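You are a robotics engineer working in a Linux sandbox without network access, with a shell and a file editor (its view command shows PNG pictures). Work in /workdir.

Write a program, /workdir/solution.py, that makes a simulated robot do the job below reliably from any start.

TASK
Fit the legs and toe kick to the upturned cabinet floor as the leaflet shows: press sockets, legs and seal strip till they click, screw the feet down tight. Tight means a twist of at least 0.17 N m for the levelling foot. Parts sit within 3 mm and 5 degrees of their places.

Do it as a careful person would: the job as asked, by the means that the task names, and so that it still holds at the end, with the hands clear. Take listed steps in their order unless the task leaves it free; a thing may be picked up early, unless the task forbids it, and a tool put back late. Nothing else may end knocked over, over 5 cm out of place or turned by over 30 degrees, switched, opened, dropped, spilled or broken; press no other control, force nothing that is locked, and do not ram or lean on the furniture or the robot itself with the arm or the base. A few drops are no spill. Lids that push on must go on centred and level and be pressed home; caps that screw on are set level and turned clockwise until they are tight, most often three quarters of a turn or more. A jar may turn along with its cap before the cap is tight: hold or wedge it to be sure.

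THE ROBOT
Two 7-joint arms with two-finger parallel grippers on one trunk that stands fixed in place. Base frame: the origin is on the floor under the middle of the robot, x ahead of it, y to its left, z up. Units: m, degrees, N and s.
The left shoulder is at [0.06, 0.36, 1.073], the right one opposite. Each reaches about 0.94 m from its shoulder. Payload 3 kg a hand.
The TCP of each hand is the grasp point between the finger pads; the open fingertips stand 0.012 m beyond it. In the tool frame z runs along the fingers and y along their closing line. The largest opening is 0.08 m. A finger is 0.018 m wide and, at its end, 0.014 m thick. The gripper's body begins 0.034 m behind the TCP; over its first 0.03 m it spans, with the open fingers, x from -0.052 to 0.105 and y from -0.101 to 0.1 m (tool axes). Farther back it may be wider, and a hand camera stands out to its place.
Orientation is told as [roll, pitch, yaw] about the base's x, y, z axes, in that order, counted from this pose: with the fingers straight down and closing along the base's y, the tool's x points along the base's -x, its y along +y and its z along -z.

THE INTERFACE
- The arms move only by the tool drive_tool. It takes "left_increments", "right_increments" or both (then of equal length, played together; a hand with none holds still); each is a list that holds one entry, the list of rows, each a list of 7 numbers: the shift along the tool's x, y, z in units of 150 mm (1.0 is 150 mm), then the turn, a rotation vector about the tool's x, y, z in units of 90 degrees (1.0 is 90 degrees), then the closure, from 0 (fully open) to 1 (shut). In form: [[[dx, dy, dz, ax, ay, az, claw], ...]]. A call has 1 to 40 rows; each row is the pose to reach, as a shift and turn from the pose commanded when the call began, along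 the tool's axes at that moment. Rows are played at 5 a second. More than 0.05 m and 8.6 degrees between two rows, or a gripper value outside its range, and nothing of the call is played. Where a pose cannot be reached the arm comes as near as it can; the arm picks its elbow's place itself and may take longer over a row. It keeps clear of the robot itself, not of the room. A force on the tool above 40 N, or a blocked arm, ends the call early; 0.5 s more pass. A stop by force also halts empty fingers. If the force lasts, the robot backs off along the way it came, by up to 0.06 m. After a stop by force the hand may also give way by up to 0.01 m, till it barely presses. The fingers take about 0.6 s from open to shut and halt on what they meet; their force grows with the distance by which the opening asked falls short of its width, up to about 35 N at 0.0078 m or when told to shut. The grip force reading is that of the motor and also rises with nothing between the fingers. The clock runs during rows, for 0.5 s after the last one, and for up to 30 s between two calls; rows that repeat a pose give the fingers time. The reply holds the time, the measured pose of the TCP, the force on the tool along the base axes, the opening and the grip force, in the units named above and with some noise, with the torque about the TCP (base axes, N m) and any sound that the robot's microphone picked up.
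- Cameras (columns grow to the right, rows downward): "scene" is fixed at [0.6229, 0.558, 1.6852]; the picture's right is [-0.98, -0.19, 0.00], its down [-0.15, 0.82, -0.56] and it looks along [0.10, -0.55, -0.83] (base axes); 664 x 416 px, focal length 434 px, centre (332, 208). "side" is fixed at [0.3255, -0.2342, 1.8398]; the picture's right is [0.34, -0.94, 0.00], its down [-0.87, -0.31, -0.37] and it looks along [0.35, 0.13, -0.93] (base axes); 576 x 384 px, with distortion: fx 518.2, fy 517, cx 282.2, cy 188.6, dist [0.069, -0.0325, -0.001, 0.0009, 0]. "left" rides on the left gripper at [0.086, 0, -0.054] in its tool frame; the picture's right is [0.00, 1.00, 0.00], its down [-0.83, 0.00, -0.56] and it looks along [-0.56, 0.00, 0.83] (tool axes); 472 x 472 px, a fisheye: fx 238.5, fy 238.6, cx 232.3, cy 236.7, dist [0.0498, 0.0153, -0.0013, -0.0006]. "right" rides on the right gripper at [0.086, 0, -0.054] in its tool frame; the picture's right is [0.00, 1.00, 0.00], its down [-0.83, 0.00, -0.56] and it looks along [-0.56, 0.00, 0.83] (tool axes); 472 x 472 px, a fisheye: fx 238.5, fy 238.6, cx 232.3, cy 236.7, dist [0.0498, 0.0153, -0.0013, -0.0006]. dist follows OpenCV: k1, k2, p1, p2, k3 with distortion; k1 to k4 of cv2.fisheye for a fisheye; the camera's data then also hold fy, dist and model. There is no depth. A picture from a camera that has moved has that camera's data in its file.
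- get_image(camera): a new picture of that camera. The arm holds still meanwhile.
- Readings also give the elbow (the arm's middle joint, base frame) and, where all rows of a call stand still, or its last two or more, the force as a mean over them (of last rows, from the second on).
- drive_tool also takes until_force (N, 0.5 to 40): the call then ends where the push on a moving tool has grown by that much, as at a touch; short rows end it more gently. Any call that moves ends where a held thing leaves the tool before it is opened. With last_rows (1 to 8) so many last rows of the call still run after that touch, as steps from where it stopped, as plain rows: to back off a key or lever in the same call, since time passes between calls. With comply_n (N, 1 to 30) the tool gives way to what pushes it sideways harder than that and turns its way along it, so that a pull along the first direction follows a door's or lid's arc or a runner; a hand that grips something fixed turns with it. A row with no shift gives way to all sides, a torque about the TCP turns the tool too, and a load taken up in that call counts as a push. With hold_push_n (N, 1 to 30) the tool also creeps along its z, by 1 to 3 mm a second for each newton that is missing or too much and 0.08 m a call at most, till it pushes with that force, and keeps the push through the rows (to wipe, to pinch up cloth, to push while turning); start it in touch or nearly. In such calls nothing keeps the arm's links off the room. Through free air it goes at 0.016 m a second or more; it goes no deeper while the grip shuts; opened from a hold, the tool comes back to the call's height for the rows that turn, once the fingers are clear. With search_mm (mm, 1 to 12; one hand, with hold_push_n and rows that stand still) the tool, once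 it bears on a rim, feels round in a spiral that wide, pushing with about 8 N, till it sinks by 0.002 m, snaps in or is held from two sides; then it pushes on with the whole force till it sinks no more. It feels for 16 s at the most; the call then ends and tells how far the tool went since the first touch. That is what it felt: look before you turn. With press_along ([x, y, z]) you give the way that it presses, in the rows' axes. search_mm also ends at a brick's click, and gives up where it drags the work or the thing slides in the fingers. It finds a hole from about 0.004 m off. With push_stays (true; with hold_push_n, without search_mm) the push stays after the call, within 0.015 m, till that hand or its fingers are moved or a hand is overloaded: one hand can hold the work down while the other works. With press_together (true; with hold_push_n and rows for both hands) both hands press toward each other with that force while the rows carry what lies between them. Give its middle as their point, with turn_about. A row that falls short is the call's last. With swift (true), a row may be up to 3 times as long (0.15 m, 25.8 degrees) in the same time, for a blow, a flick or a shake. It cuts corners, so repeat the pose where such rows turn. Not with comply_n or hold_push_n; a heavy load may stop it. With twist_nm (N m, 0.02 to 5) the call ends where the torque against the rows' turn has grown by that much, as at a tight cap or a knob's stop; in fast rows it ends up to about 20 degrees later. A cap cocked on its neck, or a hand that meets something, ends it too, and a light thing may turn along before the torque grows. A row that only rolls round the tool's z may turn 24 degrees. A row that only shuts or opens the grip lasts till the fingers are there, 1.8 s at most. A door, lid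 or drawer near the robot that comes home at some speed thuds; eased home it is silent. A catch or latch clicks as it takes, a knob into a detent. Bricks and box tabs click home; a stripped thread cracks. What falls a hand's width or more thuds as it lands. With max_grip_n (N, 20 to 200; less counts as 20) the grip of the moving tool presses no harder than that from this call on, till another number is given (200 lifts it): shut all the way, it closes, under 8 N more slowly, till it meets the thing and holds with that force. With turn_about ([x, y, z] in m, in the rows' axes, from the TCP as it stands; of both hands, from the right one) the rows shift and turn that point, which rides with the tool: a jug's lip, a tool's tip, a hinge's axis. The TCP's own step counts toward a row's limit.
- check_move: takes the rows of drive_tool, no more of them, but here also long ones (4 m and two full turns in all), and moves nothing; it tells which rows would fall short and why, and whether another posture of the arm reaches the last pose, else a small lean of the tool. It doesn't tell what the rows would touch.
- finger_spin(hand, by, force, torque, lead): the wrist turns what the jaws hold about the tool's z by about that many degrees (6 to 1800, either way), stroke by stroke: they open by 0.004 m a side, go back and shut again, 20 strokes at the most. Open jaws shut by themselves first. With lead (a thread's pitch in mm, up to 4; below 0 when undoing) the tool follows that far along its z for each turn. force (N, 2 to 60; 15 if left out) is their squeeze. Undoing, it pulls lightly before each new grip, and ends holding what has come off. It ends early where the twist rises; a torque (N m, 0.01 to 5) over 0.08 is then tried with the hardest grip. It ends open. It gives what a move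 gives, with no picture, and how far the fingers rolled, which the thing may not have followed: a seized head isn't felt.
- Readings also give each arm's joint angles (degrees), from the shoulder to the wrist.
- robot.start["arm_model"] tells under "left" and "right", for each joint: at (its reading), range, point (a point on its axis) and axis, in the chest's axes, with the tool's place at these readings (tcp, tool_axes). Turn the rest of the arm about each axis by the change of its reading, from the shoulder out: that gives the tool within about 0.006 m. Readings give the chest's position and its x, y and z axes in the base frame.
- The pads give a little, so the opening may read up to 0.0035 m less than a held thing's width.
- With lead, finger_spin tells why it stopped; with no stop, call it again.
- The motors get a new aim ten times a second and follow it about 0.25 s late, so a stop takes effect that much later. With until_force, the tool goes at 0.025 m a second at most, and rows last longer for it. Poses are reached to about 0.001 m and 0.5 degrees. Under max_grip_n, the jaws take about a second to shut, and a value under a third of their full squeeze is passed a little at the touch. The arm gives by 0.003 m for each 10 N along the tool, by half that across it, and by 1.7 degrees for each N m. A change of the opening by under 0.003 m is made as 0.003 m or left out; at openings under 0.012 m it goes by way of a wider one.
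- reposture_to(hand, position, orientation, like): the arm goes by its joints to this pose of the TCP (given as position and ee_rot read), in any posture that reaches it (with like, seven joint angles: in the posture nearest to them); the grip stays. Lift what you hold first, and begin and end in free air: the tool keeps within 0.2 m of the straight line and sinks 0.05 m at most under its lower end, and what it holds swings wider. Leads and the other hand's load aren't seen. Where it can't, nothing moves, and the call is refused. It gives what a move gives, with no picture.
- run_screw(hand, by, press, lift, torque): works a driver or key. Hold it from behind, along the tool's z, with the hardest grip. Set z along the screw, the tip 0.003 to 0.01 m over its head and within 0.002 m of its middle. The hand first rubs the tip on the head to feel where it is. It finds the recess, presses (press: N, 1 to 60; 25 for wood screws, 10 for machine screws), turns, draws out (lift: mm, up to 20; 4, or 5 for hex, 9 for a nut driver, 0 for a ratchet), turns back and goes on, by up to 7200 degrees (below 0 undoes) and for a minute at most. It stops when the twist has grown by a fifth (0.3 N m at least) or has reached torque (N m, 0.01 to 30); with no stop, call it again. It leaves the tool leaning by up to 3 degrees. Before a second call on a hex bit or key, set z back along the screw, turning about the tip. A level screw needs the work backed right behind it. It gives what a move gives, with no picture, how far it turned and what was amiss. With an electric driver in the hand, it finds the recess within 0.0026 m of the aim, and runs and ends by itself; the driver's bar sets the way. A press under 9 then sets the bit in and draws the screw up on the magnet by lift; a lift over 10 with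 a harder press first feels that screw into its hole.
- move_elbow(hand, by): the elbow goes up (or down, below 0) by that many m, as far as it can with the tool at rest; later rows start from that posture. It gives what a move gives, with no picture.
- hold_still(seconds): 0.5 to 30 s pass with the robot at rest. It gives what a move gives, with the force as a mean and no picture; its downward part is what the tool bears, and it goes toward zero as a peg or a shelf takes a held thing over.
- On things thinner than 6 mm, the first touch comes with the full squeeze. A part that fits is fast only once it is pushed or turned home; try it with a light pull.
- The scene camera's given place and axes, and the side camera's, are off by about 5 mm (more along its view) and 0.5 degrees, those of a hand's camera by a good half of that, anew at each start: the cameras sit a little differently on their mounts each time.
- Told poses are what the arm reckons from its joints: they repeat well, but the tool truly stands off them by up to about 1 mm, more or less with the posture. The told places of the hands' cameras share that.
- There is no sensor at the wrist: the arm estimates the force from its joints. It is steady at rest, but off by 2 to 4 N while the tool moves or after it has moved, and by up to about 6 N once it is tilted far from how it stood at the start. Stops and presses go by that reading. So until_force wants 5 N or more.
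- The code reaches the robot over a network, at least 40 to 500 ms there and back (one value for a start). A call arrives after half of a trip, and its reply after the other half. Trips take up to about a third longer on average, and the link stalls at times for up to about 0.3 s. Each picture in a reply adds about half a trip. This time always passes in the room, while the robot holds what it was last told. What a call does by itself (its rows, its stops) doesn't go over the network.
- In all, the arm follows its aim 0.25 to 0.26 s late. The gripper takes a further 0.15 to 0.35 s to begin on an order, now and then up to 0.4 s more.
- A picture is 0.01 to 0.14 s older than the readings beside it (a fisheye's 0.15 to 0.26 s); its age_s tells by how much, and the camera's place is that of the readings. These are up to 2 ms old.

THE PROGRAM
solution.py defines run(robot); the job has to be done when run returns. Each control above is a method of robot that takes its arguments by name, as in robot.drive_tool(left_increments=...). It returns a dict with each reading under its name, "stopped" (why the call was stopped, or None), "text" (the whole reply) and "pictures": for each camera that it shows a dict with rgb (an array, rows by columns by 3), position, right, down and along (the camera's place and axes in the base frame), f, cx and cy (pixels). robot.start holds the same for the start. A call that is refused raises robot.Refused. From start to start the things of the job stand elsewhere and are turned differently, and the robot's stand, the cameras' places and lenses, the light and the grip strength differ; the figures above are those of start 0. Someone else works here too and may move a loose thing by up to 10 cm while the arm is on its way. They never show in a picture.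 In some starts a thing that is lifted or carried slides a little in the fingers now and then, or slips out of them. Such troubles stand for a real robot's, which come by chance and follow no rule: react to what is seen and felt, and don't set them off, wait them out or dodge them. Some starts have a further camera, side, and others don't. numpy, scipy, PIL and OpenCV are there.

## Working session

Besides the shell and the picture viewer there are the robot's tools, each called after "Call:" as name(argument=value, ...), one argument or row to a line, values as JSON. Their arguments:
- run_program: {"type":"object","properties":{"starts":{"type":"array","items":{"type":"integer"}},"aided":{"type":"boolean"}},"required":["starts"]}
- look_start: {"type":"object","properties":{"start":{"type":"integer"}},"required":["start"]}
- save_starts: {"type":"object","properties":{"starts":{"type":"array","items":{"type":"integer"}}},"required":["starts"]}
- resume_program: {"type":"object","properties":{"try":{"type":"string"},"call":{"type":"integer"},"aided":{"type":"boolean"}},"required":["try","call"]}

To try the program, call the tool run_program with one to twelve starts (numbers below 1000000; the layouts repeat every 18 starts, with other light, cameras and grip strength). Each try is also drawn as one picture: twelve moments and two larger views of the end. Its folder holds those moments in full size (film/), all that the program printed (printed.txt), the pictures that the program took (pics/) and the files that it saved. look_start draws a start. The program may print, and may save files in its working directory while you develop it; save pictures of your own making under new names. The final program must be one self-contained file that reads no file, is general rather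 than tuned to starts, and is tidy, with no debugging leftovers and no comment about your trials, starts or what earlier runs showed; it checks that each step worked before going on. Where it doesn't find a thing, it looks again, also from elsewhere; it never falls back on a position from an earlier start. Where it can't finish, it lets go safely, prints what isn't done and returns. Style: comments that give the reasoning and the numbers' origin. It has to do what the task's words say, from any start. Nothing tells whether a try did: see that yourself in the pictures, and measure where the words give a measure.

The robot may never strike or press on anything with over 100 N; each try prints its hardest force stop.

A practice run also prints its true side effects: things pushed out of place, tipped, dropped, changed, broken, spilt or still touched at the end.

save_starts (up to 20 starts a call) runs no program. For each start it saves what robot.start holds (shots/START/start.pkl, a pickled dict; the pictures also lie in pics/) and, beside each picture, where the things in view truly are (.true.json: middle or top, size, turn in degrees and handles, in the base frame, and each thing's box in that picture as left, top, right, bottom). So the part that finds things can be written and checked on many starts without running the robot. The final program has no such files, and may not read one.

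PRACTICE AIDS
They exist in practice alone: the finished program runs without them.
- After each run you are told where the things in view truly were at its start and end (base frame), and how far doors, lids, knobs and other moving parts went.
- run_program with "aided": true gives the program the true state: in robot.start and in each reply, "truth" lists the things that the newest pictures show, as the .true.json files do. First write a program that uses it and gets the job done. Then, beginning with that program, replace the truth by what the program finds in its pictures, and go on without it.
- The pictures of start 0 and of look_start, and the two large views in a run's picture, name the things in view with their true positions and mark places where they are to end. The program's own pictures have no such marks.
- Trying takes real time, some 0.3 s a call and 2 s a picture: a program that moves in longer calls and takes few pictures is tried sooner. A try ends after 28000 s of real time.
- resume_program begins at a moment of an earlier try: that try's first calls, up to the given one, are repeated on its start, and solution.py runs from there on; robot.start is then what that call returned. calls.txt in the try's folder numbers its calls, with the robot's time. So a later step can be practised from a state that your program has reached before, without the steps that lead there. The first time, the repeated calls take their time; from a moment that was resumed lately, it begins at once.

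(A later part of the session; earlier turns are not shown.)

```bash
cd /workdir/dev; cat debug.py; echo ------; cat t47.py; echo -----; cat st.py; echo ----; cat t44.py
```

```text
# ======================= development only =======================
import pickle, time, traceback, sys, os
np.set_printoptions(precision=2, suppress=True, linewidth=200); ALWAYS_SIGHT = True
_LOG = open('log.txt', 'w', buffering=1); _S = {'call': 0, 'pic': 0, 'job': None, 'truth': None, 't': 0, 'depth': 0}
def log(*a): print(f"[{_S['call']:4d} {_S['t']:6.1f}]", *a, file=_LOG)
_print = print
def print(*a, **k):
    _print(*a, **k)
    if 'file' not in k: log('PRINT', *a)
def _pp(T):
    l, y = lean_and_yaw(T); return f"{place(T)*1000} lean {l[:2]} yaw {y:.1f}"
class _Robot:
    def __init__(s, r): s.r = r; s.start = r.start; s.Refused = r.Refused
    def __getattr__(s, name):
        def f(**k):
            r = getattr(s.r, name)(**k); _S['call'] += 1; _S['t'] = r.get('time_s', _S['t'])
            if r.get('truth'): _S['truth'] = r['truth']
            h = 'left' if 'left_increments' in k or k.get('hand') == 'left' else 'right'
            if name != 'get_image' and h + '_position' in r:
                n = len(k[h + '_increments'][0]) if h + '_increments' in k else 0
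                o = {a: b for a, b in k.items() if 'increments' not in a and a != 'press_along'}
                extra = {a: b for a, b in r.items() if not a.startswith(('left', 'right', 'chest', 'time', 'text', 'stopped', 'pictures', 'truth'))}
                log('    .', h[0], name if name != 'drive_tool' else n, o or '', np.array(r[h + '_position']) * 1000, r[h + '_ee_rot'], 'F', r[h + '_force'], 'T', r[h + '_wrist_torque'], 'o', r[h + '_opening'], r[h + '_finger_force'], 'J', np.array(r[h + '_joint angles']).round().astype(int), 'Ey', round(r[h + '_elbow'][1], 2), 'sw', round(np.degrees(np.arcsin(np.prod(np.sin(np.radians(r[h + '_joint angles'][1:3])))))), extra or '', ('STOP ' + r['stopped'][:110]) if r['stopped'] else '')
            return r
        return f
_K = {k.name: k for k in KINDS}
_th = lambda t: t and (t.kind.name, t.pose, t.kind.grips.index(t.grip))
_unth = lambda t: t and _K[t[0]].at(t[1], _K[t[0]].grips[t[2]])
_look = Arm.look
def _newlook(self):
    v = _look(self); picture = self.readings['pictures'][self.name]; v.n = _S['pic']; _S['pic'] += 1
    w = _S['job'].world
    th = _th
    pickle.dump(dict(pic={k: x for k, x in picture.items()}, mount=self.mount, pose=self.pose, opening=self.opening, drift=self.drift, truth=_S['truth'], held=self.held and th(self.held), name=self.name, call=_S['call'],
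                     loose=w and [th(t) for t in w.loose], fitted=w and [th(t) for t in w.assembly()], panel=w and w.panel), open(f'v{v.n:03d}.pkl', 'wb'))
    note = ''
    for a in _S['job'].arms:
        if a.held and _S['truth']:
            L = a.load; c = [t for t in _S['truth'] if t['name'].split()[-1] in L.kind.name + ' board' and norm(np.array(t['centre']) - L.centre) < 0.04 and ('board' not in t['name'] or L.kind is BOARD)]
            if c:
                t = min(c, key=lambda t: norm(np.array(t['centre']) - L.centre)); e = (np.array(t['centre']) - L.centre) @ a.pose[:3, :3] * 1000
                note += f" HELD {a.name[0]} {L.kind.name} err(tool) {e.round(1)} tilt {t['tilt']} vs {angle(L.pose[:3,2], Z):.0f} yaw {wrap(t['yaw'] - bearing(L.pose[:,0]), 90):.0f}"
    log('  look', v.n, self.name, note); return v
Arm.look = _newlook
_fit = Fit.__init__
def _newfit(self, views, things, doubt, axes, *a, **k):
    _fit(self, views, things, doubt, axes, *a, **k)
    who = sys._getframe(1).f_code.co_name
    if who not in ("fit_resting", "find_leaflet", "fitted", "<genexpr>"):
        log('  fit', who, [v.n for v in views], len(things), 'step', self.step * [1e3, 1e3, 1e3, 1, 1, 1], 'spread', self.spread * [1e3, 1e3, 1e3, 1, 1, 1], f'seen {self.seen:.2f} sup {self.support:.2f}')
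Fit.__init__ = _newfit
def _short(x):
    if isinstance(x, Arm): return x.name
    if isinstance(x, Kind): return x.name
    if isinstance(x, Grasp): return f'Grasp({x.arm.name} {_short(x.thing)} g{x.held.kind.grips.index(x.held.grip)} {"" if x.square else "AWKWARD "}{_pp(x.pose)} cost {x.cost:.0f})'
    if isinstance(x, np.ndarray) and x.shape == (4, 4): return _pp(x)
    if isinstance(x, (int, float, str, type(None))): return str(x)
    if isinstance(x, Thing): return f'{x.kind and x.kind.name}{"" if x.pose[2,2] > 0.999 else round(angle(x.pose[:3,2], Z))}@{(x.centre*1000).round(1)}'
    return type(x).__name__
def _trace(cls, name, after=None):
    f = getattr(cls, name)
    def g(self, *a, **k):
        t = time.process_time(); log('>', name, *map(_short, a))
        r = f(self, *a, **k); dt = time.process_time() - t
        if r is not None or after or dt > 3: log('<', name, _short(r), f'{dt:.1f}s', after(self, *a) if after else '')
        return r
    setattr(cls, name, g)
def _dump(job, *a):
    w = job.world
    pickle.dump(dict(low=w.bench.low, high=w.bench.high, panel=w.panel, leaflet=w.leaflet.pose, clutter=w.clutter, loose=[_th(t) for t in w.loose], mounts=[a.mount for a in job.arms], drift=job.left.drift), open('world.pkl', 'wb'))
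    return f'panel {place(w.panel)*1000} {bearing(w.panel[:,0]):.2f} drift {job.left.drift*1000} bench {w.bench.low} {w.bench.high} clutter {len(w.clutter)} ' + ' | '.join(_short(t) for t in w.loose)
for _n in TRACE: 
    if hasattr(Job, _n): _trace(Job, _n, {'set_up': _dump, 'set_on': lambda j, arm, *a: f'z {arm.pose[2,3]*1000:.1f}'}.get(_n))
_fh = fit_held
def fit_held(view, load, tool, others=()):
    r, s = _fh(view, load, tool, others)
    log('  hold', view.n, load.kind.name, 'moved', ((r.centre - load.centre) @ tool[:3, :3] * 1000).round(1), f'{angle(r.pose[:3,2], load.pose[:3,2]):.1f} sup {s:.2f}'); return r, s
_adopt = Job.adopt
def _newadopt(self, found):
    log('  found', ' | '.join(f'{_short(t)} {s:.2f}' for t, s in found.items())); _adopt(self, found)
Job.adopt = _newadopt
_stroke = Job.stroke
def _newstroke(self, arm, station, span):
    p, t = _stroke(self, arm, station, span); log(f'  stroke {span} proud {p*1000:.1f} twist {t:.2f}'); return p, t
Job.stroke = _newstroke
_K = {k.name: k for k in KINDS}
def _state(job):
    w = job.world; th = _th
    return dict(bench=dict(vars(w.bench)), leaflet=w.leaflet.pose, clutter=w.clutter, loose=[th(t) for t in w.loose], fitted={(k.name, st): t.pose for (k, st), t in w.fitted.items()},
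                arms=[dict(mount=a.mount, drift=a.drift, held=th(a.held), pinch=a.pinch, aim=a.aim, closure=a.closure) for a in job.arms], done=[(k.name, st) for k, st in w.done], active=job.active.name, unseen=job.unseen, first_things=[_th(t) for t in job.first_things if t.kind], pic=_S['pic'], call=_S['call'])
def _restore(job, d):
    th = _unth
    b = Bench.__new__(Bench); vars(b).update(d['bench']); w = job.world = World(b, Thing(LEAFLET, d['leaflet']))
    w.clutter = d['clutter']; w.loose = [th(t) for t in d['loose']]; w.fitted = {(_K[k], st): _K[k].at(p) for (k, st), p in d['fitted'].items()}
    for a, e in zip(job.arms, d['arms']): vars(a).update(e); a.held = th(e['held'])
    w.done = {(_K[k], st) for k, st in d['done']}; job.active = getattr(job, d['active']); job.unseen = d['unseen']; _S['pic'] = d['pic']; _S['call'] = d['call']
_advance = Job.advance
def _newadvance(self, kind, station):
    pickle.dump(_state(self), open(f"s{_S['call']}.pkl", 'wb')); log('ADVANCE', kind.name, station); return _advance(self, kind, station)
Job.advance = _newadvance
_init = Job.__init__
def _newinit(self, robot): _S['job'] = self; _init(self, robot)
Job.__init__ = _newinit
_run = run
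def run(robot):
    t = time.process_time()
    try: _run(_Robot(robot))
    except Exception:
        log(traceback.format_exc()); _print(traceback.format_exc()[-600:])
    log('END cpu', time.process_time() - t)
------
# draws the awkward grasp chosen in a state: part and fingers from above and in the tool frame
from st import *
import time
def show(g,W):
    out=[]
    H=hand(g.pose,g.opening); cloud=W.cloud(without=g.thing); cloud=cloud[norm(cloud-g.thing.centre)<0.2]
    for name,T in (('top',shift(g.thing.centre)@spin(Z,-90)),('tool xz',g.pose@spin(X,-90)),('tool xy',g.pose)):
        im=np.full((360,360,3),255,np.uint8); sc=2000 if name=='top' else 3500
        f=lambda p:(apply(inverse(T),p)[...,:2]*[sc,-sc]+180).astype(np.int32)
        if name=='top':
            for u in f(cloud): cv2.circle(im,tuple(u),1,(200,200,200),-1)
        for s in H.solids[:8 if name=='top' else 4]: cv2.polylines(im,[cv2.convexHull(f(apply(H.pose,s.corners)))],True,(255,0,0))
        for s in g.thing.solids[:2]: cv2.polylines(im,[cv2.convexHull(f(apply(g.thing.pose,s.corners)))],True,(0,0,255),2)
        out.append(label(im,name))
    return out
if __name__=='__main__':
    ims=[]
    for a in sys.argv[1:]:
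        r,c=a.split(':'); job=load_job(r,int(c)); W=job.world
        kind,station=next(s for s in STEPS if s not in W.done); t=time.time()
        g=job.choose_grasp([t for t in W.loose if t.kind is kind],awkward_grasps)
        print(a,f'{time.time()-t:.0f}s',g and (g.arm.name,kind.grips.index(g.held.grip),pp(g.pose),round(g.cost),'stretch',g.arm.stretch(g.pose).round(3),'axis',g.held.pose[:3,2]))
        if g: ims+=show(g,W)
    montage(ims,3)
-----
from tw import *
class FakeRobot:
    Refused=RuntimeError
    def __init__(s):
        s.start={'chest position':[0,0,1.0731]}
        for n in ('left','right'): s.start.update({n+'_position':np.array([0.6,0.56 if n=='left' else -0.43,1.02]),n+'_ee_rot':[0,0,0],n+'_opening':0.08})
def load_job(run,call):
    d=pickle.load(open(glob.glob(f'../runs/{run}*/s{call}.pkl')[0],'rb')); job=Job(FakeRobot())
    th=unth
    b=Bench.__new__(Bench); vars(b).update(d['bench']); w=job.world=World(b,Thing(LEAFLET,d['leaflet']))
    w.clutter=d['clutter']; w.loose=[th(t) for t in d['loose']]; w.fitted={(KN[k],st):KN[k].at(p) for (k,st),p in d['fitted'].items()}
    w.done={(KN[k],st) for k,st in d['done']}
    for a,e in zip(job.arms,d['arms']):
        vars(a).update(e); a.held=th(e['held'],True)
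        a.readings[a.name+'_position']=place(a.aim)+a.drift; a.readings[a.name+'_ee_rot']=Rotation.from_matrix(a.aim[:3,:3]@DOWN[:3,:3]).as_euler('xyz',degrees=True); a.readings[a.name+'_opening']=a.pinch if a.held else (1-a.closure)*OPEN
    job.active=getattr(job,d['active']); return job
def pp(T):
    l,y=lean_and_yaw(T); return f"{place(T)*1000} lean {l[:2]} yaw {y:.1f}"
----
from st import *
import time
for a in sys.argv[1:]:
    r,c=a.split(':'); job=load_job(r,int(c)); W=job.world
    kind,station=next(s for s in STEPS if s not in W.done)
    print(a,kind.name,station)
    for th in W.loose:
        if th.kind is not kind: continue
        print(' ',(th.centre*1000).round(),'axis',th.pose[:3,2].round(2))
        for name,args in (('direct',(square_grasps,station)),('square',(square_grasps,)),('awkward',(awkward_grasps,))):
            t=time.time(); g=job.choose_grasp([th],*args)
            print('    ',name,f'{time.time()-t:.1f}s',g and (g.arm.name,kind.grips.index(g.held.grip),pp(g.pose),round(g.cost)))
            if g: break
```

```bash
cd /workdir; ls shots | head -50 | tr '\n' ' '; ls runs | tail -30 | tr '\n' ' '; echo; ls runs/030_start31 | grep -v pkl | tr '\n' ' '; echo; cat dev/tw.py; cat dev/B dev/C dev/T dev/build.sh
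```

```text
0 1 10 11 12 13 14 15 16 17 2 3 4 5 6 7 8 9 028_start16 028_start17 028_start5 028_start7 028_start8 028_start9 029_start18 029_start19 029_start20 029_start21 029_start22 029_start23 029_start24 029_start25 029_start26 029_start27 029_start28 029_start29 030_start31 030_start32 030_start33 030_start34 030_start35 030_start36 030_start37 030_start38 030_start39 030_start40 030_start41 030_start42 
calls.txt film film.png log.txt pics printed.txt solution.py 
from lib import *
KN={k.name:k for k in KINDS}
def unth(t,held=False):
    if not t: return None
    k=KN[t[0]]
    return k.at(t[1],k.grips[min(t[2],len(k.grips)-1)] if len(t)>2 else None)
def load_world(d):
    w=pickle.load(open(d+'/world.pkl','rb'))
    b=Bench.__new__(Bench); b.panel=w['panel']; b.height=b.panel[2,3]-0.018; b.low,b.high=w['low'],w['high']
    W=World(b,Thing(LEAFLET,w['leaflet'])); W.clutter=w['clutter']; W.loose=[unth(t) for t in w['loose']]
    return W
def vload(d,n):
    r=pickle.load(open(f'{d}/v{n:03d}.pkl','rb')); v=View(r['pic'],r['mount'],r['pose'],r['opening']); v.r=r
    mk=lambda L:[unth(t) for t in L or []]
    v.loose,v.fitted=mk(r['loose']),mk(r['fitted']); v.held=r['held'] and unth(r['held'],True).at(r['pose']@r['held'][1])
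    return v
def plot_world(W,out='/workdir/v/a.png'):
    im=np.full((620,1250,3),255,np.uint8)
    f=lambda p:(int((0.65-p[1])*1000),int((1.08-p[0])*1000))
    c=W.cloud(); c=c[np.argsort(c[:,2])]
    for p in c: cv2.circle(im,f(p),2,tuple(int(x) for x in cv2.applyColorMap(np.uint8([[min(255,max(0,(p[2]-0.72)*2500))]]),cv2.COLORMAP_JET)[0,0]),-1)
    for p in W.clutter: cv2.circle(im,f(p),1,(0,0,0),-1)
    cv2.rectangle(im,f(W.bench.low),f(W.bench.high),(0,0,0)); cv2.imwrite(out,im)
#!/bin/bash
# brief log
./L "$@" | grep -v "ADVANCE\|> choose\|> take\|> install\|> set_on\|sight_seat\|press_home\|back_off\|set_up" | sed 's/  */ /g' | cut -c1-${W:-170}
#!/bin/bash
grep -v genexpr /workdir/runs/$1*/log.txt | awk -v a=${2:-0} -v b=${3:-99999} '{s=substr($0,2,4)+0; if(s>=a && s<=b) print}' | sed 's/  */ /g; s/stopped in row//; s/the force on the tool changed by as much as was asked.*/touch/' | cut -c1-${W:-230}
#!/bin/bash
# T run pattern before after : calls around the troubles
for n in $(grep "PRINT Trouble: .*$2" /workdir/runs/$1*/log.txt | cut -c2-5); do echo "--- $1 $n"; ./C $1 $((n-$3)) $((n+$4)) | sed "s/ J \[.*sw -*[0-9]*//; s/ T \[[^]]*\]//; s/'stops so far': '[^']*'//; s/spread.*seen/seen/"; done
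#!/bin/bash
cd /workdir/dev
if [ "$1" = final ]; then cat src/*.py > ../solution.py
else (cat src/*.py; echo; echo "TRACE='set_up survey choose_grasp take hand_over lay_down install set_on screw_down press_home back_off right_up'.split()"; cat debug.py; [ -n "$1" ] && cat "$1") > ../solution.py; fi
python3 -m py_compile ../solution.py && wc -l ../solution.py
```

```bash
cd /workdir/dev; sed -i 's/"find_leaflet", "fitted", "<genexpr>"/"find_leaflet", "fitted", "<genexpr>", "tumbled"/' debug.py; grep -h AWKWARD ../runs/0{2[3-9],30}*/log.txt /dev/null -H | grep '> take' | sed 's/..\/runs\///; s/\/log.txt//' | cut -c1-200
```

```text
028_start10:[ 289  542.4] > take Grasp(left leg1@[933.6 233.5 736. ] AWKWARD [898.36 257.12 742.77] lean [-15.36 -39.7 ] yaw 168.4 cost 92)
028_start11:[ 266  504.6] > take Grasp(left leg1@[931.8 253.  736.6] AWKWARD [911.82 269.4  744.02] lean [ -8.53 -23.39] yaw -38.0 cost 104)
028_start13:[ 271  513.2] > take Grasp(left leg1@[934.7 294.  736.3] AWKWARD [935.69 307.59 747.06] lean [  0.57 -36.12] yaw -160.5 cost 114)
028_start14:[ 286  494.8] > take Grasp(left leg1@[920.6 320.9 736.3] AWKWARD [910.06 323.87 746.59] lean [-16.24 -23.79] yaw -56.6 cost 94)
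028_start15:[ 228  387.3] > take Grasp(left leg1@[889.5 267.  735.9] AWKWARD [871.04 260.46 741.68] lean [ -2.57 -24.  ] yaw -8.1 cost 31)
028_start15:[ 281  487.5] > take Grasp(left leg1@[773.5  93.5 735.9] AWKWARD [769.49 114.2  740.97] lean [ -2.2  -13.14] yaw -28.1 cost 37)
028_start17:[ 322  569.1] > take Grasp(left leg1@[896.3 265.  736.5] AWKWARD [871.   263.19 738.72] lean [ -1.51 -25.85] yaw 0.3 cost 77)
028_start8:[ 257  447.9] > take Grasp(left leg1@[930.4 314.  736.5] AWKWARD [911.17 332.97 748.12] lean [-17.05 -23.56] yaw -61.4 cost 88)
029_start18:[ 302  526.0] > take Grasp(left leg1@[916.5 251.3 736.3] AWKWARD [900.49 263.79 743.45] lean [-12.83 -44.09] yaw 173.5 cost 57)
029_start19:[ 390  920.0] > take Grasp(left leg1@[606.3  89.3 736.4] AWKWARD [604.95  89.46 741.96] lean [-9.61  1.11] yaw -84.8 cost 22)
029_start19:[ 440 1018.3] > take Grasp(left leg1@[934.3 251.7 736.4] AWKWARD [914.08 255.78 746.85] lean [-21.41 -36.67] yaw 165.4 cost 75)
029_start21:[ 325  671.7] > take Grasp(left leg1@[931.5 372.7 735.8] AWKWARD [909.08 376.07 740.45] lean [ -4.49 -23.4 ] yaw -21.0 cost 45)
029_start25:[ 566 1286.7] > take Grasp(right toe kick1@[ 662.4 -318.3  738.5] AWKWARD [ 600.4  -326.54  781.26] lean [-22.86 -16.68] yaw 5.2 cost 26)
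029_start25:[ 588 1356.1] > take Grasp(left toe kick1@[ 662.6 -318.5  738.5] AWKWARD [ 603.61 -317.09  775.76] lean [-20.82 -30.79] yaw 5.0 cost 30)
029_start25:[ 664 1618.7] > take Grasp(left toe kick1@[ 662.1 -318.4  738.5] AWKWARD [ 603.   -319.95  777.86] lean [-21.13 -25.27] yaw -175.8 cost 35)
029_start25:[ 693 1718.3] > take Grasp(right toe kick1@[ 662.2 -318.7  738.5] AWKWARD [ 608.44 -330.56  782.77] lean [-20.35  17.41] yaw -0.3 cost 38)
029_start25:[ 715 1810.9] > take Grasp(right toe kick1@[ 662.3 -319.3  738.5] AWKWARD [ 602.55 -325.76  782.83] lean [-20.42 -15.14] yaw -170.9 cost 39)
029_start25:[ 742 1915.0] > take Grasp(left toe kick1@[ 662.  -318.7  738.5] AWKWARD [ 601.64 -312.96  774.54] lean [-29.34 -11.35] yaw 3.3 cost 38)
029_start25:[ 773 2028.6] > take Grasp(right toe kick1@[ 662.2 -318.6  738.5] AWKWARD [ 608.94 -319.78  775.19] lean [-22.92 -16.49] yaw 6.5 cost 42)
029_start25:[ 795 2122.3] > take Grasp(right toe kick1@[ 662.6 -318.1  738.5] AWKWARD [ 605.54 -306.21  774.18] lean [-18.97 -18.19] yaw -176.5 cost 52)
029_start25:[ 822 2226.5] > take Grasp(left toe kick1@[ 662.6 -318.4  738.5] AWKWARD [ 599.78 -297.42  770.09] lean [-24.27 -17.42] yaw -169.8 cost 53)
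029_start25:[ 855 2343.9] > take Grasp(right toe kick1@[ 662.3 -318.6  738.5] AWKWARD [ 605.76 -334.69  788.34] lean [-23.27  10.85] yaw -5.8 cost 53)
029_start25:[ 878 2439.1] > take Grasp(right toe kick1@[ 662.4 -318.4  738.5] AWKWARD [ 699.39 -331.62  784.65] lean [-17.44 -12.15] yaw -0.0 cost 55)
029_start25:[ 890 2488.8] > take Grasp(left toe kick1@[ 662.3 -318.6  738.5] AWKWARD [ 603.35 -317.18  775.76] lean [-20.79 -30.81] yaw 5.1 cost 56)
029_start25:[ 921 2603.8] > take Grasp(right toe kick1@[ 662.5 -318.3  738.5] AWKWARD [ 601.03 -306.93  778.97] lean [-17.15 -37.34] yaw 9.9 cost 58)
029_start25:[ 944 2697.1] > take Grasp(right toe kick1@[ 662.3 -318.8  738.5] AWKWARD [ 603.69 -333.15  790.92] lean [-29.42  -4.6 ] yaw 175.5 cost 57)
029_start25:[ 971 2793.0] > take Grasp(right toe kick1@[ 662.1 -318.6  738.5] AWKWARD [ 696.94 -331.88  788.43] lean [-27.2   21.66] yaw -5.8 cost 57)
029_start25:[ 995 2886.8] > take Grasp(right toe kick1@[ 662.5 -318.6  738.5] AWKWARD [ 603.29 -321.74  785.53] lean [-36.81 -10.92] yaw 3.8 cost 59)
029_start25:[1018 2981.3] > take Grasp(right toe kick1@[ 662.2 -318.9  738.5] AWKWARD [ 646.65 -316.29  779.91] lean [-14.34 -15.1 ] yaw 7.6 cost 61)
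029_start25:[1040 3070.3] > take Grasp(right toe kick1@[ 662.3 -318.6  738.5] AWKWARD [ 697.52 -339.58  790.25] lean [-30.96 -10.11] yaw 179.6 cost 62)
029_start25:[1067 3173.0] > take Grasp(right toe kick1@[ 662.2 -318.5  738.5] AWKWARD [ 618.61 -334.46  785.03] lean [-20.73  26.02] yaw -9.0 cost 63)
029_start28:[ 355  677.8] > take Grasp(left leg1@[934.  234.8 736.5] AWKWARD [910.27 248.39 739.  ] lean [-16.88 -37.19] yaw 156.1 cost 92)
029_start29:[ 308  581.7] > take Grasp(left leg1@[930.9 254.3 736. ] AWKWARD [916.22 263.26 745.57] lean [-14.03 -24.87] yaw -50.1 cost 98)
030_start31:[ 255  484.9] > take Grasp(left leg90@[650.1  67.1 736.9] g1 AWKWARD [611.92  74.43 749.12] lean [-15.39 -28.27] yaw -4.4 cost 62)
030_start31:[ 262  526.2] > take Grasp(right leg90@[651.3  67.  736.9] g1 AWKWARD [620.38  73.13 746.94] lean [-14.02   2.43] yaw 139.1 cost 70)
030_start31:[ 298  608.7] > take Grasp(left leg90@[673.6  63.  736.9] g0 AWKWARD [688.11  57.73 745.49] lean [-10.84   5.51] yaw 0.7 cost 49)
030_start31:[ 348  763.2] > take Grasp(left leg90@[934.7 293.5 736.9] g0 AWKWARD [933.73 310.8  749.48] lean [  6.17 -41.17] yaw -151.8 cost 116)
030_start32:[ 265  469.1] > take Grasp(left leg90@[921.9 319.9 736.7] g1 AWKWARD [905.7  333.95 743.51] lean [-16.09 -20.03] yaw -54.5 cost 92)
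030_start35:[ 278  555.1] > take Grasp(left leg90@[896.9 264.3 736.3] g1 AWKWARD [874.8  265.42 743.89] lean [ -5.8  -25.31] yaw -175.3 cost 73)
030_start36:[ 294  500.0] > take Grasp(left leg90@[916.7 249.9 736.4] g0 AWKWARD [895.91 255.69 739.4 ] lean [-14.45 -41.43] yaw 164.2 cost 54)
030_start37:[ 285  568.3] > take Grasp(left leg90@[934.3 252.1 736.4] g0 AWKWARD [912.36 258.72 739.71] lean [-14.92 -40.73] yaw 158.8 cost 70)
030_start39:[ 272  474.7] > take Grasp(left leg90@[930.7 375.5 736. ] g0 AWKWARD [905.89 383.05 738.91] lean [ -4.74 -22.39] yaw -18.7 cost 50)
030_start40:[ 568 1125.5] > take Grasp(right foot@[ 938.4 -310.5  736.3] g0 AWKWARD [ 929.85 -305.57  761.83] lean [ 24.56 -45.18] yaw -161.3 cost 109)
```

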